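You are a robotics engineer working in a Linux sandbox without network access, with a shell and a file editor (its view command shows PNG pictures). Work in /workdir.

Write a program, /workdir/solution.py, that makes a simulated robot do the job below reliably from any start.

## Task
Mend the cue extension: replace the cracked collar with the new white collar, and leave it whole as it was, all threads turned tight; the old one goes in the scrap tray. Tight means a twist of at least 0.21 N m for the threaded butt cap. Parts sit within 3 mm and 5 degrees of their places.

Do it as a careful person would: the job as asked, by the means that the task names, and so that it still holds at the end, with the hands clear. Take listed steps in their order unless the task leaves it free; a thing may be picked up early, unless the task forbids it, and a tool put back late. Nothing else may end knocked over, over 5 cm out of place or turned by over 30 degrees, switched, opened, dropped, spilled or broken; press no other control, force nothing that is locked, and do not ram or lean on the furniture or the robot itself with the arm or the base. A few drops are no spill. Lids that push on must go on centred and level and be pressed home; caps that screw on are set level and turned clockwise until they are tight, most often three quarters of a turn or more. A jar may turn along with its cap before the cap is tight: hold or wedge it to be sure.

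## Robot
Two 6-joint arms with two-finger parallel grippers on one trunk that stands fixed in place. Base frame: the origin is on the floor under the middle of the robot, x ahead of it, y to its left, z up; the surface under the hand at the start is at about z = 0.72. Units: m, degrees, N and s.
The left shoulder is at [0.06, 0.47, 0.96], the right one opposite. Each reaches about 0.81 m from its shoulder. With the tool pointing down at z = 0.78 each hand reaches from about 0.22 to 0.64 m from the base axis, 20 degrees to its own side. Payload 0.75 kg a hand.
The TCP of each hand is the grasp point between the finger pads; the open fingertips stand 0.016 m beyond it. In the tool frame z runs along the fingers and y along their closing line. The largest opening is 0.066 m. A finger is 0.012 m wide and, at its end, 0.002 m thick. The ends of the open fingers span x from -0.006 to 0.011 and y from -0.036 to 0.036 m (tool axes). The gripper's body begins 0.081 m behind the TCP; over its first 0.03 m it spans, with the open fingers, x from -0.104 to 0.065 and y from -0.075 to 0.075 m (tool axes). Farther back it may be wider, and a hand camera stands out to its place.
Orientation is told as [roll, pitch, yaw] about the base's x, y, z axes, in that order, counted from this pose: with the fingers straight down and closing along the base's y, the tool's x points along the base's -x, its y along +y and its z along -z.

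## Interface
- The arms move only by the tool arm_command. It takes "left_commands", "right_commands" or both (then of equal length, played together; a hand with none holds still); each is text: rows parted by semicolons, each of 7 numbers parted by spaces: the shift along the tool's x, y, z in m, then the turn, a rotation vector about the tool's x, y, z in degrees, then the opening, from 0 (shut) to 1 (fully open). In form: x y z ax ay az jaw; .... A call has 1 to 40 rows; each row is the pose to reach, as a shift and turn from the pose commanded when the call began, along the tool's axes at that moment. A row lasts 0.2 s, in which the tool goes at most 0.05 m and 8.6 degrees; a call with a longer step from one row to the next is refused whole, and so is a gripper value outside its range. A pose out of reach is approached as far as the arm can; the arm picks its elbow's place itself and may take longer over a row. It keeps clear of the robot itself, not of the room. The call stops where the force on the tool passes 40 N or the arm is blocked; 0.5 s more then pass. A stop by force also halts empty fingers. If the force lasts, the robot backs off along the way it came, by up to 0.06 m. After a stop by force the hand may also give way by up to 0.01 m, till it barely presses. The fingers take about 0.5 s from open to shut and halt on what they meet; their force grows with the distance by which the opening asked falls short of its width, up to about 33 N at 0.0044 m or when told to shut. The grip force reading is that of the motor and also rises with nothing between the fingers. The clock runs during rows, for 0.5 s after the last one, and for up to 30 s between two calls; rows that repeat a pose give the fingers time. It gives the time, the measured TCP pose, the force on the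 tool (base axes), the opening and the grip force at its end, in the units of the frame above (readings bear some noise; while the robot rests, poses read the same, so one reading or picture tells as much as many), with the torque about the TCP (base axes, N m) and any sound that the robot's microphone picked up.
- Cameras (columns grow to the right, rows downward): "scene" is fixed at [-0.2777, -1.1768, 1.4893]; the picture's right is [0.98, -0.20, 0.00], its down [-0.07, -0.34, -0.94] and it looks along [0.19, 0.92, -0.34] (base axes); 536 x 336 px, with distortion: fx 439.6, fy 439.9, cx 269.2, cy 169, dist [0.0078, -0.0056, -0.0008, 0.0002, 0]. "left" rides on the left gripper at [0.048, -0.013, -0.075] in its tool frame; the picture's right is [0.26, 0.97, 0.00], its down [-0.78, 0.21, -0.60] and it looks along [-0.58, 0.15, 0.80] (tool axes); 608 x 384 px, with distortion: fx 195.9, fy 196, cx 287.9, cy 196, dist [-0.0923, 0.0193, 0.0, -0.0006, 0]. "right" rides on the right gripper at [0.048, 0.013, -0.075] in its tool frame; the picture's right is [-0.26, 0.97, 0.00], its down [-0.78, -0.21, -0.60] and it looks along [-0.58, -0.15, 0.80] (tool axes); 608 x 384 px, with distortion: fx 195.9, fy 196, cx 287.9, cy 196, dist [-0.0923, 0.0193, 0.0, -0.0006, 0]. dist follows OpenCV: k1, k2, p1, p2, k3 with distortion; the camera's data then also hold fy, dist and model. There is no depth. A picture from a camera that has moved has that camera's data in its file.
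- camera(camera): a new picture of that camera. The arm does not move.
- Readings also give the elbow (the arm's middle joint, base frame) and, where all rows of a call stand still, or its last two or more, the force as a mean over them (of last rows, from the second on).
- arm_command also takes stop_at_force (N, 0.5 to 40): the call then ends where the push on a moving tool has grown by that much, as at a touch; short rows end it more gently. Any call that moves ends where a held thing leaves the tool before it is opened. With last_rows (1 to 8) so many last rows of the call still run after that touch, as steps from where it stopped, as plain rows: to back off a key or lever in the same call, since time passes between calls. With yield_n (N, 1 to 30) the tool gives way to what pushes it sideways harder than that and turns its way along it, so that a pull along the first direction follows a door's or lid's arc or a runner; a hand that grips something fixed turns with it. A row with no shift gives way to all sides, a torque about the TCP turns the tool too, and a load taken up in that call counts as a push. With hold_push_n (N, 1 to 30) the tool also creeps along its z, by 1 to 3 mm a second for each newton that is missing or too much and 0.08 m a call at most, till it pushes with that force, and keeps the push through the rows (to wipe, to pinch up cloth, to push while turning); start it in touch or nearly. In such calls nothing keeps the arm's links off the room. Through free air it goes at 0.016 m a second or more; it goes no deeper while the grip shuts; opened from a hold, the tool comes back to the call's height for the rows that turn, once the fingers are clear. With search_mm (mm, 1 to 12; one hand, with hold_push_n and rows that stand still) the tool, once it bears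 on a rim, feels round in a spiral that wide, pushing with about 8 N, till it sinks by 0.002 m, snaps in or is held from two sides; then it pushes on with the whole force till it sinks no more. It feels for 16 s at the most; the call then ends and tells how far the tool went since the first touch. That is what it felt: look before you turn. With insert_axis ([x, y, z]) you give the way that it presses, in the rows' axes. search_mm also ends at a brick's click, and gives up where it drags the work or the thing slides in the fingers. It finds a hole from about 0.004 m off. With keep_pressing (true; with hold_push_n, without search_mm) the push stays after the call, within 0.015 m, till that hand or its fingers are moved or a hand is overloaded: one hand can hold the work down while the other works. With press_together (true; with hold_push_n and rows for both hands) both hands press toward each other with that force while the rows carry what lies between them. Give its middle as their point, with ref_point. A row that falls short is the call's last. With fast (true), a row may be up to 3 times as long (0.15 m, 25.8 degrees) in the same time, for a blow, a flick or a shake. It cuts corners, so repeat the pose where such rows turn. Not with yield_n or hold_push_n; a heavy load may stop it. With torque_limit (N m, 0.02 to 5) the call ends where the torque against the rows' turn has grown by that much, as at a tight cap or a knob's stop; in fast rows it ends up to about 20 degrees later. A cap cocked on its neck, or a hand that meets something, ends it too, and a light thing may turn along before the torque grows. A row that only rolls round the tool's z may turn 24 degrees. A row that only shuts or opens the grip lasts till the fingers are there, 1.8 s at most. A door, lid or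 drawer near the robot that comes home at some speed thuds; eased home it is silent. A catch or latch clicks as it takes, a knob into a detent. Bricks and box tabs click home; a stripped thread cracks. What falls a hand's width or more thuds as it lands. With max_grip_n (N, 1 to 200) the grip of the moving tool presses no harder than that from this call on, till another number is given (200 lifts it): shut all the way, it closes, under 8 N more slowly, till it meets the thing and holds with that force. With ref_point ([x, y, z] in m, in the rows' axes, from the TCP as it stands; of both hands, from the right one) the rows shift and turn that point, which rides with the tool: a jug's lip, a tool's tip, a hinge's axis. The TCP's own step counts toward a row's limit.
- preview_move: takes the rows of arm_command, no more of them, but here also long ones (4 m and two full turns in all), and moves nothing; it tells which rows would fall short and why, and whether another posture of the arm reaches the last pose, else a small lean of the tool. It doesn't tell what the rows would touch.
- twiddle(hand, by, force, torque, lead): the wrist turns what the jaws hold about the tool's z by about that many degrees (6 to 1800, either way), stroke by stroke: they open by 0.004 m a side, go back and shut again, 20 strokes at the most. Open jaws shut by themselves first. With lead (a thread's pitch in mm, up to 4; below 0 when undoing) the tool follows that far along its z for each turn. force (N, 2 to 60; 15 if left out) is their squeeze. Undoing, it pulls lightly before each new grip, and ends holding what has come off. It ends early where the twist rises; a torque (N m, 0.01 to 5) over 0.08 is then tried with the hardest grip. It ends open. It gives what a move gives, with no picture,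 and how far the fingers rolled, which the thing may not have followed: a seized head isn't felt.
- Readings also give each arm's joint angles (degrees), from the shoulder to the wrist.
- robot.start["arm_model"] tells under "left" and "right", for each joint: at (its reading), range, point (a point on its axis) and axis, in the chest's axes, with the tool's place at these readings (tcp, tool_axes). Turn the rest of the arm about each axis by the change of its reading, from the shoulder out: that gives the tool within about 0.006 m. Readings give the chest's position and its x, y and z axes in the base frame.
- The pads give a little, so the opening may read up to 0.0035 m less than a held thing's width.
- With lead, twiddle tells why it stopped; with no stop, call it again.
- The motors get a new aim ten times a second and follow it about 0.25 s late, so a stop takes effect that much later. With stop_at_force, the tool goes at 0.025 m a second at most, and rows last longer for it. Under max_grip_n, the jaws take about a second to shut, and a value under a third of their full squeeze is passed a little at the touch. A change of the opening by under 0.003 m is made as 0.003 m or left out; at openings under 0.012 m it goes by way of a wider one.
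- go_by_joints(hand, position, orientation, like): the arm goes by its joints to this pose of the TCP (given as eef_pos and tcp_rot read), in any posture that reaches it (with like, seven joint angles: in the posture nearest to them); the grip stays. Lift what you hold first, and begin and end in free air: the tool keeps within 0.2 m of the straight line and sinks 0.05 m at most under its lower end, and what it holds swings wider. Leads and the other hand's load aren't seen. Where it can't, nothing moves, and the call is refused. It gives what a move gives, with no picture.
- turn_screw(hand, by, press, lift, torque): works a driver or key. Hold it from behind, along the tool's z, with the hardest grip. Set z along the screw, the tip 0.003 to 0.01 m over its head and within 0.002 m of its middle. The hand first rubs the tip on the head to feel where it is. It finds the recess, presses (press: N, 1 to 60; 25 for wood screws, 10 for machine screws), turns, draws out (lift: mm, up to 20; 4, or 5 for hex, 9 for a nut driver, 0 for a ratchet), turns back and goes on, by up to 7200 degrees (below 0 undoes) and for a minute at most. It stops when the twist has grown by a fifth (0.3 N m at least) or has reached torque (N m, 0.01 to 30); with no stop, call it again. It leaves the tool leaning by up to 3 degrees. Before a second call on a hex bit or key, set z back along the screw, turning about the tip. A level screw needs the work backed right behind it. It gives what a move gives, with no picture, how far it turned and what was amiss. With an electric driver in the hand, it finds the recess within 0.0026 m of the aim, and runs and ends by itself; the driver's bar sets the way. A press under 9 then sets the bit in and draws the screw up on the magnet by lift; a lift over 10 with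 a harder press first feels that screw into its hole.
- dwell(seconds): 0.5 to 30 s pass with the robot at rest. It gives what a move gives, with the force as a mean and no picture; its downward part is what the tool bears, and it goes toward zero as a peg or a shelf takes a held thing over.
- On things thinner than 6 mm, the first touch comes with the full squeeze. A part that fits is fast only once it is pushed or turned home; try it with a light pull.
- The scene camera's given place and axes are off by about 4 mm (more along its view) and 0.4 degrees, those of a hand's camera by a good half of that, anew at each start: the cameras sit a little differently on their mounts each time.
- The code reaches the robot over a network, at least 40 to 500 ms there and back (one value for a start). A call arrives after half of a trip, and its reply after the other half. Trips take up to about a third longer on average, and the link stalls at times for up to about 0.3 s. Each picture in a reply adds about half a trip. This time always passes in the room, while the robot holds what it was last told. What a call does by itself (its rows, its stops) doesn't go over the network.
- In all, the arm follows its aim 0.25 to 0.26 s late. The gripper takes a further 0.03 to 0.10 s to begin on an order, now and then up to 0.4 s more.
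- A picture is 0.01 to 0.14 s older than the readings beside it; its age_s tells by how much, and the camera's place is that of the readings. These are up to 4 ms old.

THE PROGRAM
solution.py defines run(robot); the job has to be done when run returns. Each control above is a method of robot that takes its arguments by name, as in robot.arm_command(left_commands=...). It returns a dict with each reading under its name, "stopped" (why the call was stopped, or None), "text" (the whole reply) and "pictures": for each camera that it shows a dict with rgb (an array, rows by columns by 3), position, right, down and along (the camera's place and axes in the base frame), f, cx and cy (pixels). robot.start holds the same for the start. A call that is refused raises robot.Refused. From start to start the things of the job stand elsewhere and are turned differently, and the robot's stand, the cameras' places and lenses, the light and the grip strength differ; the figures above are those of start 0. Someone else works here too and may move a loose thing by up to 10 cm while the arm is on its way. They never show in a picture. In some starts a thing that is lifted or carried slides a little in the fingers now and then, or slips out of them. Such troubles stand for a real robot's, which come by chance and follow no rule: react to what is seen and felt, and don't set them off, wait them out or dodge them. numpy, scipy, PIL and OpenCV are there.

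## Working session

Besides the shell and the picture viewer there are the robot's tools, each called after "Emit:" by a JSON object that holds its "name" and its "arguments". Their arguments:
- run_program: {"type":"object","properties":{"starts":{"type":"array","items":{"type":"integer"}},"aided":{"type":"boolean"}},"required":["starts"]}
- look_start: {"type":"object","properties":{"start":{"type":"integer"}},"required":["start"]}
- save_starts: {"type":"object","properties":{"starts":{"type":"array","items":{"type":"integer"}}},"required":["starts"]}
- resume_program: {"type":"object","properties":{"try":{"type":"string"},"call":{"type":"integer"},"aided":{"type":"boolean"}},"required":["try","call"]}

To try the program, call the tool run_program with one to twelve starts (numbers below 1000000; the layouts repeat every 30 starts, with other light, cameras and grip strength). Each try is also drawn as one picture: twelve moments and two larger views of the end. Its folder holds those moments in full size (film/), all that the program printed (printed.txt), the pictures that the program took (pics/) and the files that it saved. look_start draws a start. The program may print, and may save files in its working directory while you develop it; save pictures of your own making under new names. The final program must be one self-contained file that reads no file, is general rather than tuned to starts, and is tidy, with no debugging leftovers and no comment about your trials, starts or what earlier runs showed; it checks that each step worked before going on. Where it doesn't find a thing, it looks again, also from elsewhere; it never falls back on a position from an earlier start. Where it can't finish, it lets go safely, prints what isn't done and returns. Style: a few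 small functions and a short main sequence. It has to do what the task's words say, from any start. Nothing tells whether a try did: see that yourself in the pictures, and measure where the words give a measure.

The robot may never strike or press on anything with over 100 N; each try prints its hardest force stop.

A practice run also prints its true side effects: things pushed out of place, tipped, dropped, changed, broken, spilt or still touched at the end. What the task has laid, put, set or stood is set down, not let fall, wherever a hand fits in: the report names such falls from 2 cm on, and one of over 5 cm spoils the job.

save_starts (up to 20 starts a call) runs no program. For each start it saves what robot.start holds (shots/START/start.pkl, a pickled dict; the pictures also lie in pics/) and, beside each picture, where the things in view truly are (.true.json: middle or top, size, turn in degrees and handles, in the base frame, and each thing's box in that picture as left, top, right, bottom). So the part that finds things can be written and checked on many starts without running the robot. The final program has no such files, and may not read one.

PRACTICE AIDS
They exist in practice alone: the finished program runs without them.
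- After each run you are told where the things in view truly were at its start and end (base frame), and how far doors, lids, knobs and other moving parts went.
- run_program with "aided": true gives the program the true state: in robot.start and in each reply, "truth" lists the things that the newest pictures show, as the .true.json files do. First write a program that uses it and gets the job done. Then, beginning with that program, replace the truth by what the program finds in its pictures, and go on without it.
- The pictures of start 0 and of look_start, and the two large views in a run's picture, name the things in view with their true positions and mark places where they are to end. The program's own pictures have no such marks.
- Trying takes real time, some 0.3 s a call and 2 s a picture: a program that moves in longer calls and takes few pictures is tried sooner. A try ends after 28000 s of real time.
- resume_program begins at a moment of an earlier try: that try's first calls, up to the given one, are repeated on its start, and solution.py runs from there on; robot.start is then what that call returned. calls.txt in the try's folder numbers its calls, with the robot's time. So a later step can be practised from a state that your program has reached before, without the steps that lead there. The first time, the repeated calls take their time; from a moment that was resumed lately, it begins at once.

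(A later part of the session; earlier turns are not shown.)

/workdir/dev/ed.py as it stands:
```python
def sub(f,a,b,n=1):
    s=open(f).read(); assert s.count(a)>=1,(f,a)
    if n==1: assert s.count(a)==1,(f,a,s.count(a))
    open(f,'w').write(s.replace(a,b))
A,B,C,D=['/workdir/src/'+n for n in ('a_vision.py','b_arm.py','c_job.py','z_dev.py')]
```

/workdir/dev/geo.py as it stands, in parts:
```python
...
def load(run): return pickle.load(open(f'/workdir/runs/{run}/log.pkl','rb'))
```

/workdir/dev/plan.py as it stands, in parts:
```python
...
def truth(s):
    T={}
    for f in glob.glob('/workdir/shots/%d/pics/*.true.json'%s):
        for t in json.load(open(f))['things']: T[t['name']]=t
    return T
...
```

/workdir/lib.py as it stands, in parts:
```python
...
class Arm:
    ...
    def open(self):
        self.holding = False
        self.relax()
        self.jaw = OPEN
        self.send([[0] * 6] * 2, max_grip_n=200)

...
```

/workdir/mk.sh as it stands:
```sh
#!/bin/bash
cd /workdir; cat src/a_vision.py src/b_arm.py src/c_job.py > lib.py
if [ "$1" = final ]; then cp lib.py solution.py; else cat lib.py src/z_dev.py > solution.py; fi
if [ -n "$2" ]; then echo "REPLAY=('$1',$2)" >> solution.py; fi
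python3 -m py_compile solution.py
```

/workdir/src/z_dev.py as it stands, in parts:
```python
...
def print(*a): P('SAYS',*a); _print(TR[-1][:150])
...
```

```bash
cd /workdir; python3 - <<'E'
import sys; sys.path.insert(0,'dev')
from ed import *
f='/workdir/dev/plan.py'
sub(f,"T[t['name']]=t","T[t['name']]=t; t.setdefault('centre',t.get('top'))")
E
timeout 550 python3 dev/plan.py 2
```

```text
0 (431) (460) (498) (395) (386) (419) r22/0 (572) r10/-15 | r10/0 | r10/30 | r10/0 | r10/0 | r10/15 | r0/15 | r10/0 | 0.6s
1 (513) (463) (438) (490) (420) (538) r22/0 (455) r10/-15 | r10/0 | r10/15 | r10/0 | r10/-15 | r10/0 | r0/15 | r10/0 | 0.7s
2 (492) (428) (494) (427) (420) (531) l22/0 (572) r10/0 | l10/0 | l10/0 | l10/0 | l10/0 | l10/0 | l0/0 | l10/0 | 0.7s
3 (420) (508) (450) (446) (479) (381) l22/0 (520) l16/-30 | l10/0 | l10/0 | l10/0 | l10/-15 | l10/0 | l0/0 | l10/0 | 0.7s
4 (420) (492) (426) (493) (424) (427) l22/0 (531) r10/0 | l10/0 | l10/0 | l10/0 | l10/0 | l10/-30 | l0/0 | l10/0 | 0.7s
5 (492) (426) (490) (403) (427) (531) l22/0 (572) r10/0 | l10/0 | l10/0 | l10/0 | l10/-30 | l10/0 | l0/0 | l10/0 | 0.6s
6 (492) (426) (493) (424) (427) (531) l22/0 (572) r10/0 | l10/0 | l10/0 | l10/0 | l10/0 | l10/0 | l0/0 | l10/0 | 0.7s
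7 (420) (507) (391) (446) (478) (520) l22/0 (465) l16/15 | l10/15 | l10/-30 | l10/0 | l10/-15 | l10/0 | l0/0 | l10/0 | 0.7s
8 (420) (492) (426) (493) (424) (427) l22/0 (531) r10/0 | l10/0 | l10/0 | l10/0 | l10/0 | l10/-30 | l0/0 | l10/0 | 0.6s
9 (457) (529) (509) (427) (444) (471) l22/0 (529) r10/0 | l10/0 | l10/45 | l10/0 | l10/0 | l10/0 | l0/0 | l10/0 | 0.7s
10 (457) (529) (509) (427) (444) (471) l22/0 (529) r10/0 | l10/-15 | l10/45 | l10/0 | l10/0 | l10/0 | l0/0 | l10/0 | 0.7s
11 (529) (509) (420) (427) (444) (492) l22/0 (531) r10/0 | l10/0 | l10/0 | l10/0 | l10/0 | l10/0 | l0/0 | l10/0 | 0.7s
12 (529) (509) (427) (466) (444) (529) l22/0 (471) r10/0 | l10/0 | l10/-45 | l10/0 | l10/0 | l10/0 | l0/0 | l10/0 | 0.7s
13 (529) (509) (426) (411) (466) (444) l22/0 (529) r10/0 | l10/0 | l10/0 | l10/0 | l10/0 | l10/0 | l0/0 | l10/0 | 0.7s
14 (506) (487) (440) (422) (519) (524) l22/0 (449) r10/0 | l10/-30 | l10/-30 | l10/0 | l10/0 | l10/0 | l0/0 | l10/0 | 0.6s
15 (513) (431) (444) (538) (386) (588) r22/0 (643) r16/0 | l10/0 (506) r16/0 | r10/0 | r10/0 | r10/15 | r10/30 | r0/30 | r10/0 | 0.6s
16 (420) (492) (426) (493) (424) (427) l22/0 (531) r10/0 | l10/0 | l10/0 | l10/0 | l10/0 | l10/-30 | l0/0 | l10/0 | 0.6s
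17 (457) (529) (426) (411) (470) (412) l22/0 (534) r10/0 | l10/0 | l10/0 | l10/0 | l10/0 | l10/0 | l0/0 | l10/0 | 0.7s
18 (492) (494) (430) (417) (531) (424) l22/0 (572) r10/-30 | l10/0 | l10/0 | l10/0 | l10/0 | l10/0 | l0/0 | l10/0 | 0.6s
19 (419) (491) (426) (493) (424) (427) l22/0 (531) r10/0 | l10/0 | l10/0 | l10/0 | l10/0 | l10/-30 | l0/0 | l10/0 | 0.6s
20 (513) (431) (444) (538) (386) (588) r22/0 (643) r16/0 | l10/0 (506) r16/0 | r10/0 | r10/0 | r10/15 | r10/30 | r0/30 | r10/0 | 0.6s
21 (457) (529) (426) (482) (411) (470) l22/0 (534) r10/0 | l10/45 | l10/45 | l10/0 | l10/0 | l10/0 | l0/0 | l10/0 | 0.7s
22 (420) (492) (426) (458) (427) (531) l22/0 (572) r10/0 | l10/0 | l10/-15 | l10/0 | l10/0 | l10/-30 | l0/0 | l10/0 | 0.7s
23 (488) (450) (530) (529) (455) (420) l22/0 (453) r16/0 | l10/0 | l10/0 | l10/0 | l10/0 | l10/0 | l0/15 | l10/0 | 0.6s
24 (419) (450) (493) (424) (487) (455) l22/0 (549) r10/0 | l10/0 | l10/15 | l10/0 | l10/30 | l10/0 | l0/0 | l10/0 | 0.6s
25 (492) (426) (494) (427) (427) (531) l22/0 (572) r10/0 | l10/0 | l10/0 | l10/0 | l10/0 | l10/0 | l0/0 | l10/0 | 0.6s
26 (491) (426) (493) (424) (427) (531) l22/0 (572) r10/0 | l10/-45 | l10/0 | l10/0 | l10/0 | l10/0 | l0/0 | l10/0 | 0.6s
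27 (420) (508) (439) (482) (446) (520) l22/0 (465) l16/-30 | l10/45 | l10/-30 | l10/0 | l10/0 | l10/0 | l0/0 | l10/0 | 0.7s
28 (420) (492) (426) (493) (424) (427) l22/0 (531) r10/0 | l10/60 | l10/0 | l10/0 | l10/0 | l10/-30 | l0/0 | l10/0 | 0.6s
29 (412) (403) (416) (377) (493) (432) r22/0 (559) r10/30 | r34/105 (616) r10/0 | r10/0 | r10/-30 | r10/0 | r10/-15 | r0/0 | r10/0 | 1.0s
```

```bash
cd /workdir; ./mk.sh
```

```text
(no output)
```

Emit:
{"name": "run_program", "arguments": {"starts": [83,89,34,50], "aided": true}}

```text
start 83: the program ran to its end; ended at 1032 s after 750 calls; force stops 1, the hardest at 46 N; side effects: none; picture: runs/014_start83/film.png
truly, at the start (base frame, m): white collar middle [0.49, 0.213, 0.729], turned 5.0 degrees; silver trim ring middle [0.515, 0.11, 0.788], turned -90.0 degrees; red wooden sleeve middle [0.515, 0.11, 0.807], turned -90.0 degrees; brass balance weight middle [0.515, 0.11, 0.828], turned -90.0 degrees; blue inlay ring middle [0.515, 0.11, 0.84], turned -90.0 degrees; threaded butt cap middle [0.515, 0.11, 0.855], turned -90.0 degrees; push-on bumper middle [0.515, 0.11, 0.876], turned -90.0 degrees; cracked collar middle [0.515, 0.11, 0.774], turned -90.0 degrees; scrap tray top [0.555, -0.05, 0.724], turned -90.0 degrees; orange scrap tray middle [0.555, -0.05, 0.732], turned -90.0 degrees
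truly, at the end (base frame, m): white collar middle [0.515, 0.11, 0.774], turned -7.0 degrees; silver trim ring middle [0.515, 0.11, 0.788], turned -118.0 degrees; red wooden sleeve middle [0.515, 0.11, 0.807], turned -90.0 degrees; brass balance weight middle [0.515, 0.11, 0.828], turned -75.0 degrees; blue inlay ring middle [0.515, 0.11, 0.84], turned -61.0 degrees; threaded butt cap middle [0.515, 0.11, 0.855], turned -62.0 degrees; push-on bumper middle [0.515, 0.11, 0.876], turned -87.0 degrees; cracked collar middle [0.554, -0.046, 0.733], turned -116.0 degrees; scrap tray top [0.555, -0.05, 0.724], turned -90.0 degrees; red tape gun middle [0.464, 0.515, 0.749], turned 0.0 degrees
truly, parts that move: brown carton right wall turns from 90 (shut) to 0 (open) degrees: 2 at the start, 2 to 2 on the way, 2 at the end; brown carton right top flap turns from 90 (shut) to 0 (open) degrees: -0 at the start, -0 to -0 on the way, -0 at the end; brown carton right bottom flap turns from 90 (shut) to 0 (open) degrees: -0 at the start, -0 to -0 on the way, -0 at the end
#70 SAYS Trying again: the hand does not get to the butt cap
#101 SAYS Trying again: the hand does not get to the butt cap
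#119 SAYS Trying again: the part is no longer in the fingers
#285 SAYS Trying again: the vise is not in view
#688 SAYS Trying again: stopped in row 5 (left hand): the force on the tool passed its limit at 46 N (the readings are from after the stop); the comma
#748 SAYS Stopped: the bumper was not found. Not done: put on the bumper.

start 89: the program ran to its end; ended at 911 s after 618 calls; force stops 0; side effects: none; picture: runs/014_start89/film.png
truly, at the start (base frame, m): white collar middle [0.52, -0.217, 0.729], turned 74.0 degrees; silver trim ring middle [0.477, -0.18, 0.788], turned -135.0 degrees; red wooden sleeve middle [0.477, -0.18, 0.807], turned -135.0 degrees; brass balance weight middle [0.477, -0.18, 0.828], turned -135.0 degrees; blue inlay ring middle [0.477, -0.18, 0.84], turned -135.0 degrees; threaded butt cap middle [0.477, -0.18, 0.855], turned -135.0 degrees; push-on bumper middle [0.477, -0.18, 0.876], turned -135.0 degrees; cracked collar middle [0.477, -0.18, 0.774], turned -135.0 degrees; scrap tray top [0.416, -0.098, 0.724], turned -144.0 degrees; orange scrap tray middle [0.416, -0.098, 0.732], turned -144.0 degrees
truly, at the end (base frame, m): white collar middle [0.478, -0.18, 0.774], turned -41.0 degrees; silver trim ring middle [0.477, -0.18, 0.788], turned -145.0 degrees; red wooden sleeve middle [0.477, -0.18, 0.807], turned -145.0 degrees; brass balance weight middle [0.477, -0.18, 0.828], turned -145.0 degrees; blue inlay ring middle [0.477, -0.18, 0.84], turned -135.0 degrees; threaded butt cap middle [0.477, -0.18, 0.855], turned -157.0 degrees; push-on bumper middle [0.477, -0.18, 0.876], turned -136.0 degrees; cracked collar middle [0.422, -0.096, 0.733], turned -139.0 degrees; scrap tray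 top [0.416, -0.098, 0.724], turned -144.0 degrees; orange scrap tray middle [0.416, -0.098, 0.732], turned -144.0 degrees
#617 SAYS The cue extension is mended.

start 34: the program ran to its end; ended at 627 s after 547 calls; force stops 0; side effects: none; picture: runs/014_start34/film.png
truly, at the start (base frame, m): white collar middle [0.519, 0.235, 0.729], turned 131.0 degrees; silver trim ring middle [0.415, 0.06, 0.788], turned -90.0 degrees; red wooden sleeve middle [0.415, 0.06, 0.807], turned -90.0 degrees; brass balance weight middle [0.415, 0.06, 0.828], turned -90.0 degrees; blue inlay ring middle [0.415, 0.06, 0.84], turned -90.0 degrees; threaded butt cap middle [0.415, 0.06, 0.855], turned -90.0 degrees; push-on bumper middle [0.415, 0.06, 0.876], turned -90.0 degrees; cracked collar middle [0.415, 0.06, 0.774], turned -90.0 degrees; scrap tray top [0.455, -0.1, 0.724], turned -90.0 degrees; orange scrap tray middle [0.455, -0.1, 0.732], turned -90.0 degrees
truly, at the end (base frame, m): white collar middle [0.415, 0.06, 0.774], turned 103.0 degrees; silver trim ring middle [0.262, -0.006, 0.725], turned -105.0 degrees; red wooden sleeve middle [0.419, 0.212, 0.734], turned -75.0 degrees; brass balance weight middle [0.3, 0.107, 0.727], turned -96.0 degrees; blue inlay ring middle [0.291, 0.044, 0.725], turned -101.0 degrees; threaded butt cap middle [0.363, 0.172, 0.73], turned -74.0 degrees; push-on bumper middle [0.472, 0.171, 0.729], turned -77.0 degrees; cracked collar middle [0.461, -0.098, 0.733], turned -120.0 degrees; scrap tray top [0.455, -0.1, 0.724], turned -90.0 degrees; red tape gun middle [0.364, 0.465, 0.749], turned 0.0 degrees
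#351 SAYS Trying again: the hand does not get to the silver ring
#367 SAYS Trying again: the hand does not get to the silver ring
#383 SAYS Trying again: the hand does not get to the silver ring
#405 SAYS Trying again: the hand does not get to the silver ring
#433 SAYS Trying again: the hand does not get to the silver ring
#449 SAYS Trying again: the hand does not get to the silver ring
#479 SAYS Trying again: the hand does not get to the silver ring
#509 SAYS Trying again: the hand does not get to the silver ring
#525 SAYS Trying again: the hand does not get to the silver ring
#545 SAYS Trying again: the hand does not get to the silver ring
#545 SAYS Stopped: it failed again and again. Not done: put on the silver ring; put on the red sleeve; put on the brass weight; put on the blue ring;

start 50: the program ran to its end; ended at 481 s after 303 calls; force stops 0; side effects: ce worn was dropped, not set down; picture: runs/014_start50/film.png
truly, at the start (base frame, m): white collar middle [0.33, 0.18, 0.729], turned 67.0 degrees; silver trim ring middle [0.415, -0.04, 0.788], turned -90.0 degrees; red wooden sleeve middle [0.415, -0.04, 0.807], turned -90.0 degrees; brass balance weight middle [0.415, -0.04, 0.828], turned -90.0 degrees; blue inlay ring middle [0.415, -0.04, 0.84], turned -90.0 degrees; threaded butt cap middle [0.415, -0.04, 0.855], turned -90.0 degrees; push-on bumper middle [0.415, -0.04, 0.876], turned -90.0 degrees; cracked collar middle [0.415, -0.04, 0.774], turned -90.0 degrees; scrap tray top [0.455, -0.2, 0.724], turned -90.0 degrees; orange scrap tray middle [0.455, -0.2, 0.732], turned -90.0 degrees; red tape gun middle [0.364, 0.365, 0.749], turned 0.0 degrees; cue extension leaflet middle [0.692, 0.068, 0.853], turned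 -109.0 degrees
truly, at the end (base frame, m): silver trim ring middle [0.334, -0.209, 0.725], turned -98.0 degrees; brass balance weight middle [0.267, -0.134, 0.727], turned -82.0 degrees; threaded butt cap middle [0.341, -0.136, 0.73], turned -124.0 degrees; cracked collar middle [0.19, -0.197, 0.729], turned 57.0 degrees; scrap tray top [0.455, -0.2, 0.724], turned -90.0 degrees; red tape gun middle [0.364, 0.365, 0.749], turned 0.0 degrees; orange scrap tray middle [0.455, -0.2, 0.732], turned -90.0 degrees; brown carton back wall middle [0.405, 0.59, 0.731], turned to 178.0 degrees (shut 90.0, open 0.0)
truly, parts that move: brown carton right bottom flap turns from 90 (shut) to 0 (open) degrees: -0 at the start, -0 to -0 on the way, -0 at the end; brown carton back bottom flap turns from 90 (shut) to 0 (open) degrees: 0 at the start, 0 to 0 on the way, 0 at the end; brown carton right wall turns from 90 (shut) to 0 (open) degrees: 2 at the start, 2 to 2 on the way, 2 at the end; brown carton back wall turns from 90 (shut) to 0 (open) degrees: 178 at the start, 178 to 178 on the way, 178 at the end; brown carton right top flap turns from 90 (shut) to 0 (open) degrees: -0 at the start, -0 to -0 on the way, -0 at the end; brown carton back top flap turns from 90 (shut) to 0 (open) degrees: 0 at the start, 0 to 0 on the way, 0 at the end
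#302 SAYS Stopped: the cracked collar was not found. Not done: scrap the cracked collar; put on the white collar; put on the silver ring; put on the r
```

```bash
cd /workdir; python3 dev/an.py 014_start83 014_start89 | cut -c1-200
```

```text
== 014_start83
   | #14  spot [491.22 231.84  -0.  ] 0.68 0.61  TRUE [490. 213.   0.] t0
  TAKE_OFF butt ca | #62   jump [-3.15  2.25 -5.22] [ 0.63  0.66 -0.14]
  TAKE_OFF butt ca | #70 SAYS Trying again: the hand does not get to the butt cap
  TAKE_OFF butt ca | #74   jump [ -5.81   5.75 -12.48] [ 1.76  2.33 -0.  ]
  TAKE_OFF butt ca | #74   vise share 0.28
  TAKE_OFF butt ca | #78   jump [ 8.49 -7.56 18.23] [-2.42 -2.97  0.23]
  TAKE_OFF butt ca | #101   settle x8 [ 1.82 -0.7   5.22]
  TAKE_OFF butt ca | #101 SAYS Trying again: the hand does not get to the butt cap
  TAKE_OFF butt ca | #101 TAKE_OFF butt cap
  TAKE_OFF butt ca | #106   jump [-14.5   12.7  -25.38] [ 3.27  4.1  -0.25]
  TAKE_OFF butt ca | #106   vise share 0.24
  TAKE_OFF butt ca | #108   FAR z 172.9 [ -2.28   1.86 -18.15] F 1.4
  TAKE_OFF butt ca | #111   jump [ 16.4  -14.13  31.94] [-3.75 -4.75  0.16]
  TAKE_OFF butt ca | #118   FAR z 152.5 [ -5.52   3.68 -41.33] F -35.9
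  TAKE_OFF butt ca | #119   STOP stopped in row 4 (left hand): the held thing left the tool; the commanded pose is now the measured one []
  TAKE_OFF butt ca | #119 SAYS Trying again: the part is no longer in the fingers
  TAKE_OFF butt ca | #120 TAKE_OFF butt cap
  TAKE_OFF butt ca | #123  spot None 0.53 0.52  TRUE [515. 110. 128.] t0
  TAKE_OFF butt ca | #127   jump [-0.88  1.51 -6.94] [ 0.79  1.1  -0.07]
  TAKE_OFF butt ca | #146   jump [-3.16  2.7  -5.12] [0.58 0.71 0.18]
  TAKE_OFF butt ca | #151   FAR z 214.5 [-0.23 -0.17 18.43] F 1.6
  TAKE_OFF butt ca | #153  hold [-3.64 -0.06 28.15] lean 0.0 0.91 at [512.95 126.35 179.6 ]  TRUE [521. 103. 188.] t5
  TAKE_OFF butt ca | #155  hold [-3.8   0.   28.44] lean 0.0 0.91 at [440.08 181.1  170.51]  TRUE [416. 180. 146.] t5
  TAKE_OFF butt ca | #165 TAKE_OFF butt cap
  TAKE_OFF blue ri | #170   jump [ 4.17 -2.46  5.16] [-0.21 -0.31 -0.31]
  SCRAP cracked co | #281   jump [ -3.35 -15.52   4.8 ] [2.03 2.44 0.93]
  SCRAP cracked co | #283   jump [ -0.31 -13.34   2.95] [ 2.87 -0.11  1.36]
  SCRAP cracked co | #285 SAYS Trying again: the vise is not in view
  SCRAP cracked co | #293   jump [-0.48 32.41 -2.99] [-3.64 -0.64 -1.05]
  SCRAP cracked co | #295   jump [1.59 7.55 2.17] [-0.44  0.05 -0.35]
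  SCRAP cracked co | #297   jump [-0.87  5.1  -0.51] [-0.91  0.11 -0.27]
  SCRAP cracked co | #328   FAR z 178.5 [ -2.71  -0.46 -16.48] F -1.6
  SCRAP cracked co | #354 SCRAP cracked collar
  SCRAP cracked co | #361  spot None 0.62 0.39  TRUE [554. -46.   4.] t0
  SCRAP cracked co | #366  spot None 0.92 0.41  TRUE [554. -46.   4.] t0
  PUT_ON white col | #400  hold [ 5.61  0.23 28.71] lean 10.0 0.75 at [511.98 129.44 162.09]  TRUE [515. 110. 163.] t3
  PUT_ON silver ri | #419   FAR z 178.4 [ -0.99  -4.68 -16.61] F -0.8
  PUT_ON silver ri | #427  spot [473.21  76.2    0.  ] 0.73 0.62  TRUE [346.  49.   0.] t0
  PUT_ON butt cap | #560   jump [ 8.82 -7.98 14.78] [-1.68 -1.91  0.07]
  PUT_ON butt cap | #560  hold [ 3.    0.19 21.15] lean 0.0 0.88 at [523.02 119.78 182.97]  TRUE [523. 103. 186.] t6
  PUT_ON butt cap | #565   jump [ -8.59   6.57 -13.65] [1.4  1.86 0.03]
  PUT_ON butt cap | #565   vise share 0.06
  PUT_ON butt cap | #565   settle x0 [-8.52  6.29 -4.4 ]
  PUT_ON butt cap | #570   FAR z 171.9 [ -1.36   1.59 -18.99] F -2.2
  PUT_ON butt cap | #573   jump [-11.09  10.29 -17.91] [ 2.28  2.42 -0.19]
  PUT_ON butt cap | #573   vise share 0.14
  PUT_ON butt cap | #578   jump [10.55 -9.43 17.66] [-2.07 -2.43  0.32]
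  PUT_ON butt cap | #591  measure [512.88 127.69 129.91] 0.64 0.52  TRUE [515. 110. 130.] t0
  PUT_ON bumper | #681   jump [ 12.82 -10.8   22.66] [-2.38 -2.8   0.1 ]
  PUT_ON bumper | #688   STOP stopped in row 5 (left hand): the force on the tool passed its limit at 46 N (the readings are from after the  []
  PUT_ON bumper | #688 SAYS Trying again: stopped in row 5 (left hand): the force on the tool passed its limit at 46 N (the readings are from after the stop); the commanded pose is now the
  PUT_ON bumper | #691   jump [-38.32  28.38 -25.7 ] [ 4.75  6.45 -0.14]
  PUT_ON bumper | #691   vise share 0.35
  PUT_ON bumper | #691  spot None 0.59 0.40  TRUE [515. 110. 147.] t0
  PUT_ON bumper | #696   FAR z 177.6 [ -2.85  -1.94 -17.43] F -0.6
  PUT_ON bumper | #705  spot None 0.86 0.30  TRUE [515. 110. 147.] t0
  PUT_ON bumper | #707  spot [649.76  15.42   0.  ] 0.82 0.53  TRUE [515. 110. 147.] t0
  PUT_ON bumper | #709   FAR z 176.3 [ -3.    -0.54 -18.72] F -0.7
  PUT_ON bumper | #710  spot None 0.66 0.47  TRUE [515. 110. 147.] t0
  PUT_ON bumper | #713  spot [535.25 107.36   0.  ] 0.69 0.57  TRUE [515. 110. 147.] t0
  PUT_ON bumper | #716  spot None 0.89 0.42  TRUE [515. 110. 147.] t0
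  PUT_ON bumper | #721  spot None 0.67 0.53  TRUE [515. 110. 147.] t0
  PUT_ON bumper | #724  spot [698.7  238.95   0.  ] 0.76 0.60  TRUE [515. 110. 147.] t0
  PUT_ON bumper | #727  spot None 0.59 0.53  TRUE [515. 110. 147.] t0
  PUT_ON bumper | #731   FAR z 175.6 [ -3.21   1.55 -19.42] F 0.7
  PUT_ON bumper | #732  spot None 0.77 0.42  TRUE [515. 110. 147.] t0
  PUT_ON bumper | #737   FAR z 162.1 [ -5.83  -0.57 -32.9 ] F 1.3
  PUT_ON bumper | #738  spot [694.18 261.72  -0.  ] 0.75 0.55  TRUE [515. 110. 147.] t0
  PUT_ON bumper | #741  spot None 0.81 0.45  TRUE [515. 110. 147.] t0
  PUT_ON bumper | #743  spot None 0.64 0.20  TRUE [515. 110. 147.] t0
  PUT_ON bumper | #748  spot [655.99   7.47  -0.  ] 0.74 0.60  TRUE [515. 110. 147.] t0
  PUT_ON bumper | #748 SAYS Stopped: the bumper was not found. Not done: put on the bumper.
  searches 0
== 014_start89
  PUT_ON white col | #339 PUT_ON white collar
  PUT_ON butt cap | #496  spot None 0.96 0.41  TRUE [ 477. -180.  130.] t0
  PUT_ON bumper | #577  measure [ 336.28 -195.61    6.46] 1.00 0.50  TRUE [ 353. -184.    0.] t0
  PUT_ON bumper | #579  measure [ 334.99 -197.41    7.23] 0.99 0.47  TRUE [ 353. -184.    0.] t0
  PUT_ON bumper | #583  hold [-3.76 -0.41 28.42] lean -6.3 0.88 at [ 341.64 -190.01   30.71]  TRUE [ 352. -183.   31.] t1
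  PUT_ON bumper | #586  hold [-4.05 -0.18 30.39] lean -6.3 0.88 at [ 465.46 -182.94  170.02]  TRUE [ 477. -179.  173.] t19
  PUT_ON bumper | #591  hold [-3.54 -0.07 29.55] lean -6.3 0.95 at [ 465.26 -183.45  163.6 ]  TRUE [ 478. -180.  165.] t19
  PUT_ON bumper | #617 SAYS The cue extension is mended.
  searches 0
```

```bash
cd /workdir; sed -n '/^#33[0-9]/,/^#370/p' runs/014_start34/trace.txt | cut -c1-200; echo; tail -n 60 runs/014_start50/trace.txt | cut -c1-200
```

```text
#330  spot [429.8   74.55  45.  ] 0.84 0.91  TRUE [415.  60.  45.] t0
#330 PUT_ON silver ring
#332  spot [394.85  24.57   0.  ] 0.72 0.52  TRUE [262.  -6.   0.] t0
#334  spot None 0.65 0.18  TRUE [262.  -6.   0.] t0
#336  spot [271.97  18.82   0.  ] 0.89 0.80  TRUE [262.  -6.   0.] t0
#338  spot [272.56  19.82   0.  ] 0.73 0.80  TRUE [262.  -6.   0.] t0
#341  measure [270.39  22.67   0.73] 0.93 0.71  TRUE [262.  -6.   0.] t0
#342   FAR z 36.6 [ 3.54 -1.14 16.48] F 4.2
#343  measure [270.1   22.69   0.52] 0.97 0.71  TRUE [262.  -6.   0.] t0
#344   FAR z 36.4 [ 3.74 -1.15 16.5 ] F 4.3
#345   FAR z 36.3 [ 3.75 -1.06 16.41] F 3.1
#346   FAR z 36.1 [ 3.67 -1.05 16.2 ] F 4.7
#347   FAR z 36.0 [ 3.78 -0.9  16.07] F 3.5
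#348   FAR z 35.9 [ 3.77 -0.9  15.98] F 3.0
#349   FAR z 35.8 [ 3.67 -0.86 15.89] F 3.6
#350   FAR z 35.6 [ 3.68 -0.76 15.69] F 3.1
#351   FAR z 35.5 [ 3.59 -0.76 15.6 ] F 2.3
#351   settle x8 [ 3.59 -0.76 15.6 ]
#351 SAYS Trying again: the hand does not get to the silver ring
#351 PUT_ON silver ring
#354  spot [271.41  19.72   0.  ] 0.73 0.89  TRUE [262.  -6.   0.] t0
#357  measure [271.12  20.03  -2.79] 0.93 0.88  TRUE [262.  -6.   0.] t0
#358   FAR z 40.6 [ 0.68 -0.47 24.  ] F 3.3
#359  measure [271.07  20.05  -2.57] 0.97 0.91  TRUE [262.  -6.   0.] t0
#360   FAR z 40.3 [ 0.65 -0.31 23.49] F 4.1
#361   FAR z 40.0 [ 1.05 -0.13 23.11] F 4.0
#362   FAR z 39.2 [ 0.79  0.27 22.39] F 3.8
#363   FAR z 39.1 [ 0.79  0.27 22.3 ] F 3.7
#364   FAR z 39.0 [ 0.8   0.36 22.2 ] F 2.8
#365   FAR z 38.8 [ 0.76  0.45 22.  ] F 2.7
#366   FAR z 38.8 [ 0.68  0.54 21.9 ] F 2.6
#367   FAR z 38.5 [ 0.69  0.61 21.68] F 2.5
#367   settle x8 [ 0.69  0.61 21.68]
#367 SAYS Trying again: the hand does not get to the silver ring
#367 PUT_ON silver ring
#370  spot [271.89  19.34   0.  ] 0.80 0.77  TRUE [262.  -6.   0.] t0

#213   settle x1 [-0.35 -0.71 -0.05]
#214   shut 0.0296
#214  grasped [ 4.97  0.   17.6 ] q [52. 44. 73. -1. 51. -3.]
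#216  hold [ 3.77 -0.08 18.77] lean 10.0 0.88 at [419.34 -29.71 170.33]  TRUE [413. -43. 171.] t0
#216 park right lean 10.0
#218  hold [ 3.09 -0.15 19.74] lean 10.0 0.77 at [245.02 -34.05 181.42]  TRUE [239. -36. 182.] t1
#220  hold [ 3.24 -0.07 19.47] lean 10.0 0.73 at [245.48  48.92 173.08]  TRUE [245.  47. 174.] t0
#222  hold [ 3.03 -0.21 19.78] lean 10.0 0.79 at [ 366.23 -201.57  179.12]  TRUE [ 348. -211.  179.] t1
#224  hold [ 3.47 -0.19 19.13] lean 10.0 0.95 at [ 469.52 -299.4   171.37]  TRUE [ 445. -315.  171.] t0
#226  hold [ 3.28 -0.22 19.33] lean 10.0 0.79 at [ 318.59 -192.37  179.74]  TRUE [ 301. -199.  179.] t1
#230   press z 23.6 [-0.34  2.37  1.01] F 4.3
#231   press z 19.6 [-1.08  2.3   1.  ] F 6.7
#232   press z 19.2 [-0.55  2.74  4.58] F 16.4
#234 TAKE_OFF silver ring
#237  spot [ 351.65 -199.23    0.  ] 0.92 0.88  TRUE [ 334. -209.    0.] t0
#237 SCRAP cracked collar
#239  spot [419.62 -28.    51.  ] 0.85 0.89  TRUE [415. -41.  45.] t0
#241  tray [ 472. -184.    0.] 0.0
#244   jump [ 0.06 -2.71  1.2 ] [ 0.03  0.22 -0.35]
#244  measure [420.2  -31.09  46.79] 0.48 0.77  TRUE [415. -41.  45.] t0
#246   jump [ 0.54  1.59 -1.35] [-0.03  0.05  0.2 ]
#246  measure [421.02 -30.05  44.83] 0.67 0.84  TRUE [415. -41.  45.] t0
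#250   settle x4 [-0.07  0.76  0.4 ]
#251   shut 0.0296
#251  grasped [ 9.53 -0.   22.4 ] q [52. 39. 88. -2. 28. -3.]
#253  hold [ 9.25 -0.02 22.51] lean 22.0 0.79 at [420.89 -28.74 175.06]  TRUE [414. -40. 175.] t1
#253 park right lean 22.0
#255  hold [ 9.12  0.03 22.67] lean 22.0 0.86 at [232.71 -77.01 179.65]  TRUE [223. -75. 179.] t0
#257   FAR z 86.3 [ 0.47  0.04 36.83] F 4.6
#258   FAR z 86.1 [ 0.38 -0.18 53.65] F 3.9
#259   press z 85.8 [ 0.41 -0.35 58.34] F 3.9
#260   FAR z 130.7 [-1.36 -6.54 44.87] F -6.2
#261   HEARD thud
#261 SCRAP cracked collar
#262   FAR z 203.6 [ 0.68  1.86 12.24] F -7.2
#264  spot None 0.54 0.54  TRUE [ 190. -197.    0.] t180
#266  spot None 0.49 0.57  TRUE [ 190. -197.    0.] t180
#268  spot None 0.55 0.57  TRUE [ 190. -197.    0.] t180
#270  spot None 0.39 0.57  TRUE [ 190. -197.    0.] t180
#272  spot None 0.44 0.39  TRUE [ 190. -197.    0.] t180
#273   FAR z 279.8 [0.22 1.9  9.81] F 0.9
#274  spot [ 210.79 -199.39    0.  ] 1.00 0.91  TRUE [ 190. -197.    0.] t180
#276  spot None 0.60 0.34  TRUE [ 190. -197.    0.] t180
#278  spot None 0.44 0.50  TRUE [ 190. -197.    0.] t180
#280  spot None 0.53 0.61  TRUE [ 190. -197.    0.] t180
#281 calibrate left lean 22.0
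#282   FAR z 238.7 [ -1.7    0.95 -11.3 ] F -1.3
#283 lens left True [ 45.26 -12.12 -74.32]
#284   jump [5.3  2.56 1.44] [-0.55 -0.35  3.54]
#286   jump [-3.78  2.71 -1.72] [ 0.02 -0.82  0.07]
#288   jump [-0.56 -3.17  0.01] [-0.17 -0.25 -0.21]
#290  spot None 0.38 0.54 
#292  spot [ 204.31 -195.58    0.  ] 0.89 0.95  TRUE [ 190. -197.    0.] t180
#293   FAR z 183.5 [ -2.13   2.18 -11.48] F -2.4
#294  spot None 0.44 0.61  TRUE [ 190. -197.    0.] t180
#296   FAR z 262.2 [ 1.06 -1.82 -7.77] F -2.9
#297  spot None 0.36 0.48  TRUE [ 190. -197.    0.] t180
#300  spot None 0.41 0.45 
#302  spot None 0.44 0.54 
#302 SAYS Stopped: the cracked collar was not found. Not done: scrap the cracked collar; put on the white collar; put on the silver ring; put on the red sleeve; put on the brass weight; put on the blu
```

```bash
cd /workdir; python3 - <<'E'
import pickle
for run,calls in (('014_start34',(340,342,344)),('014_start50',(256,257,258,259,260))):
    L=pickle.load(open('runs/%s/log.pkl'%run,'rb'))
    for i in calls:
        n,k,o=L[i]; print('#',i,n,{a:(b if not isinstance(b,str) else b[-200:]) for a,b in k.items()}); print(o['text'][:1100]); print()
E
```

```text
# 340 arm_command {'left_commands': '0.800000;0.028083 -0.016770 0.143672 0.883681 1.441824 1.341459 0.800000;0.031557 -0.019056 0.162305 1.018159 1.436186 1.477690 0.800000;0.031557 -0.019056 0.162305 1.018159 1.436186 1.477690 0.800000'}
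t: 409.4
left_eef_pos: [0.2633, -0.0119, 0.757]
left_tcp_rot: [4.9, -8.8, -74.6]
left_ft_force: [-1.3, 3.6, 3.9]
left_wrist_torque: [0.21, 0.11, 0.05]
left_gripper_width: 0.0525
left_gripper_force: 0.0
left_joint angles: [68.7, 44.0, 0.0, 83.0, -5.7, 43.9, -1.8]
left_elbow: [0.1513, 0.2359, 1.1342]
right_eef_pos: [0.278, -0.3536, 1.0539]
right_tcp_rot: [-1.7, -2.4, 32.6]
right_ft_force: [1.3, 0.6, -0.2]
right_wrist_torque: [0.01, -0.02, 0.04]
right_gripper_width: 0.0528
right_gripper_force: 0.0
right_joint angles: [29.3, -22.8, 0.0, 114.0, -1.5, 86.4, -3.3]
right_elbow: [0.0059, -0.5, 1.2601]
left joints allow a turn about the tool's z of: [20.0, -170.0]
chest position: [-0.0, 0.0, 0.9601]
chest axes: [[1.0, 0.0, 0.0], [0.0, 1.0, 0.0], [0.0, 0.0, 1.0]]

# 342 arm_command {'left_commands': '0.001967 -0.003700 0.008588 0.342821 -0.258722 0.008291 0.800000;0.003997 -0.006478 0.017199 0.513984 -0.509061 0.148780 0.800000;0.003997 -0.006478 0.017199 0.513984 -0.509061 0.148780 0.800000'}
t: 410.2
left_eef_pos: [0.2632, -0.0124, 0.7555]
left_tcp_rot: [4.9, -8.9, -74.5]
left_ft_force: [-0.2, 1.3, 4.2]
left_wrist_torque: [0.23, 0.17, 0.04]
left_gripper_width: 0.0525
left_gripper_force: 0.1
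left_joint angles: [68.7, 44.2, 0.0, 83.0, -5.7, 43.6, -1.7]
left_elbow: [0.152, 0.2351, 1.1341]
left hand out of reach, approached as far as the arm can: row 1 (row 1: the arm would meet the robot's body; short by 0.007 m and 0.0 degrees)
right_eef_pos: [0.278, -0.3536, 1.0539]
right_tcp_rot: [-1.7, -2.4, 32.6]
right_ft_force: [0.7, 0.4, 0.7]
right_wrist_torque: [0.04, 0.02, 0.03]
right_gripper_width: 0.0528
right_gripper_force: 0.1
right_joint angles: [29.3, -22.8, 0.0, 114.0, -1.5, 86.4, -3.3]
right_elbow: [0.0059, -0.5, 1.2601]
left joints allow a turn about the tool's z of: [10.0, -140.0]
chest position: [-0.0, 0.0, 0.9601]
chest axes: [[1.0, 0.0, 0.0], [0.0, 1.0, 0.0], [0.0, 0.0, 1.0]]

# 344 arm_command {'left_commands': '0.004402 -0.005446 0.015870 0.336061 -0.393450 0.526892 0.800000;0.004402 -0.005446 0.015870 0.336061 -0.393450 0.526892 0.800000'}
t: 411.1
left_eef_pos: [0.2631, -0.0124, 0.7553]
left_tcp_rot: [4.9, -8.9, -74.5]
left_ft_force: [-0.3, 1.1, 4.3]
left_wrist_torque: [0.23, 0.16, 0.01]
left_gripper_width: 0.0525
left_gripper_force: 0.2
left_joint angles: [68.7, 44.2, 0.0, 83.0, -5.7, 43.6, -1.7]
left_elbow: [0.1521, 0.235, 1.133]
left hand out of reach, approached as far as the arm can: row 1 (row 1: the arm would meet the robot's body; short by 0.017 m and 1.0 degrees)
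right_eef_pos: [0.278, -0.3536, 1.0539]
right_tcp_rot: [-1.7, -2.4, 32.6]
right_ft_force: [0.4, 1.4, 0.1]
right_wrist_torque: [0.0, -0.02, 0.01]
right_gripper_width: 0.0528
right_gripper_force: 0.0
right_joint angles: [29.3, -22.8, 0.0, 114.0, -1.5, 86.4, -3.3]
right_elbow: [0.0059, -0.5, 1.2601]
left joints allow a turn about the tool's z of: [10.0, -140.0]
chest position: [-0.0, 0.0, 0.9601]
chest axes: [[1.0, 0.0, 0.0], [0.0, 1.0, 0.0], [0.0, 0.0, 1.0]]

# 256 arm_command {'right_commands': '000;-0.015499 -0.001317 0.020032 3.356838 1.417526 9.184722 0.000000;-0.024121 -0.002226 0.026023 5.098165 1.600832 13.793316 0.000000;-0.024121 -0.002226 0.026023 5.098165 1.600832 13.793316 0.000000'}
t: 398.0
left_eef_pos: [0.2579, 0.333, 1.0569]
left_tcp_rot: [0.0, -1.3, -35.1]
left_ft_force: [0.7, -0.8, 0.2]
left_wrist_torque: [0.0, 0.01, 0.02]
left_gripper_width: 0.0661
left_gripper_force: 0.0
left_joint angles: [34.7, -23.2, 0.0, 113.7, 0.0, 88.3, -0.4]
left_elbow: [0.008, 0.506, 1.259]
right_eef_pos: [0.2278, -0.0398, 0.9196]
right_tcp_rot: [-1.9, -24.6, 58.9]
right_ft_force: [-2.0, -8.5, -0.2]
right_wrist_torque: [0.28, 0.02, 0.01]
right_gripper_width: 0.0296
right_gripper_force: 32.8
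right_joint angles: [71.8, 11.3, 0.0, 106.8, -11.6, 38.9, 20.8]
right_elbow: [0.0971, -0.359, 1.243]
right joints allow a turn about the tool's z of: [150.0, -190.0]
chest position: [0.0001, 0.0001, 0.9599]
chest axes: [[1.0, 0.0, 0.0], [0.0, 1.0, 0.0], [0.0, 0.0, 1.0]]

# 257 arm_command {'right_commands': '0.000000;0.057742 0.003790 0.119164 -0.528833 0.585253 0.136102 0.000000;0.065653 0.004791 0.135903 -0.672876 0.656815 0.153358 0.000000;0.065653 0.004791 0.135903 -0.672876 0.656815 0.153358 0.000000'}
t: 400.3
left_eef_pos: [0.2579, 0.333, 1.0569]
left_tcp_rot: [0.0, -1.3, -35.1]
left_ft_force: [-0.4, 0.2, -0.2]
left_wrist_torque: [-0.01, 0.01, -0.02]
left_gripper_width: 0.0661
left_gripper_force: 0.1
left_joint angles: [34.7, -23.2, 0.0, 113.7, 0.0, 88.3, -0.4]
left_elbow: [0.008, 0.506, 1.259]
right_eef_pos: [0.2277, -0.0384, 0.809]
right_tcp_rot: [-1.5, -24.4, 58.8]
right_ft_force: [-0.6, 2.2, 4.6]
right_wrist_torque: [-0.27, 0.06, -0.13]
right_gripper_width: 0.0296
right_gripper_force: 32.7
right_joint angles: [71.7, 24.2, 0.0, 112.4, -19.3, 20.9, 29.9]
right_elbow: [0.1159, -0.3021, 1.2089]
right hand out of reach, approached as far as the arm can: row 7 (row 7: the arm would meet the robot's body; short by 0.018 m and 0.0 degrees)
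right joints allow a turn about the tool's z of: [80.0, 0.0]
chest position: [0.0001, 0.0001, 0.9599]
chest axes: [[1.0, 0.0, 0.0], [0.0, 1.0, 0.0], [0.0, 0.0, 1.0]]

# 258 arm_command {'right_commands': '00000;0.017267 0.002461 0.036688 -0.409202 0.104866 -0.034423 0.000000;0.018391 0.004268 0.048310 -0.680133 -0.378324 0.021102 0.000000;0.018391 0.004268 0.048310 -0.680133 -0.378324 0.021102 0.000000'}
t: 401.3
left_eef_pos: [0.2579, 0.333, 1.0569]
left_tcp_rot: [0.0, -1.3, -35.1]
left_ft_force: [1.0, -0.1, -0.4]
left_wrist_torque: [0.02, 0.03, -0.03]
left_gripper_width: 0.0661
left_gripper_force: 0.2
left_joint angles: [34.7, -23.2, 0.0, 113.7, 0.0, 88.3, -0.4]
left_elbow: [0.008, 0.506, 1.259]
right_eef_pos: [0.2276, -0.0386, 0.8088]
right_tcp_rot: [-1.5, -24.4, 58.8]
right_ft_force: [-0.2, 1.5, 3.9]
right_wrist_torque: [-0.26, 0.1, -0.15]
right_gripper_width: 0.0296
right_gripper_force: 33.1
right_joint angles: [71.7, 24.2, 0.0, 112.5, -19.3, 20.9, 29.9]
right_elbow: [0.1159, -0.3009, 1.209]
right hand out of reach, approached as far as the arm can: row 1 (row 1: the arm would meet the robot's body; short by 0.014 m and 0.0 degrees)
right joints allow a turn about the tool's z of: [80.0, 0.0]
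chest position: [0.0001, 0.0001, 0.9599]
chest axes: [[1.0, 0.0, 0.0], [0.0, 1.0, 0.0], [0.0, 0.0, 1.0]]

# 259 arm_command {'right_commands': '00000;0.022647 0.003545 0.049880 -0.585527 0.057980 -0.027073 0.000000;0.024366 0.003810 0.053454 -0.632707 0.079526 -0.028872 0.000000;0.024366 0.003810 0.053454 -0.632707 0.079526 -0.028872 0.000000'}
t: 402.4
left_eef_pos: [0.2579, 0.333, 1.0569]
left_tcp_rot: [0.0, -1.3, -35.1]
left_ft_force: [0.6, -0.1, 0.4]
left_wrist_torque: [0.0, 0.02, 0.0]
left_gripper_width: 0.0661
left_gripper_force: 0.0
left_joint angles: [34.7, -23.2, 0.0, 113.7, 0.0, 88.3, -0.4]
left_elbow: [0.008, 0.506, 1.259]
right_eef_pos: [0.2276, -0.0388, 0.8085]
right_tcp_rot: [-1.5, -24.4, 58.8]
right_ft_force: [0.7, 0.5, 3.9]
right_wrist_torque: [-0.24, 0.09, -0.11]
right_gripper_width: 0.0296
right_gripper_force: 32.3
right_joint angles: [71.7, 24.3, 0.0, 112.5, -19.3, 20.9, 29.9]
right_elbow: [0.1159, -0.3009, 1.209]
right hand out of reach, approached as far as the arm can: row 1 (row 1: the arm would meet the robot's body; short by 0.007 m and 0.0 degrees)
right joints allow a turn about the tool's z of: [80.0, 0.0]
chest position: [0.0001, 0.0001, 0.9599]
chest axes: [[1.0, 0.0, 0.0], [0.0, 1.0, 0.0], [0.0, 0.0, 1.0]]

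# 260 arm_command {'right_commands': '-0.013988 -0.002356 -0.026316 0.633160 -0.235615 0.045744 0.000000;-0.024911 -0.002908 -0.053510 0.601631 -0.159835 0.013261 0.000000;-0.024911 -0.002908 -0.053510 0.601631 -0.159835 0.013261 0.000000'}
t: 403.9
left_eef_pos: [0.2579, 0.333, 1.0569]
left_tcp_rot: [0.0, -1.3, -35.1]
left_ft_force: [0.1, -0.1, -0.1]
left_wrist_torque: [-0.01, -0.01, 0.01]
left_gripper_width: 0.0661
left_gripper_force: 0.1
left_joint angles: [34.7, -23.2, 0.0, 113.7, 0.0, 88.3, -0.4]
left_elbow: [0.008, 0.506, 1.259]
right_eef_pos: [0.2269, -0.0457, 0.8532]
right_tcp_rot: [-2.4, -22.8, 59.1]
right_ft_force: [0.1, 1.0, -6.2]
right_wrist_torque: [0.25, -0.1, 0.09]
right_gripper_width: 0.0296
right_gripper_force: 33.6
right_joint angles: [71.7, 18.0, 0.0, 111.2, -14.6, 29.8, 24.4]
right_elbow: [0.107, -0.3282, 1.2269]
right joints allow a turn about the tool's z of: [150.0, -200.0]
chest position: [0.0001, 0.0001, 0.9599]
chest axes: [[1.0, 0.0, 0.0], [0.0, 1.0, 0.0], [0.0, 0.0, 1.0]]
```

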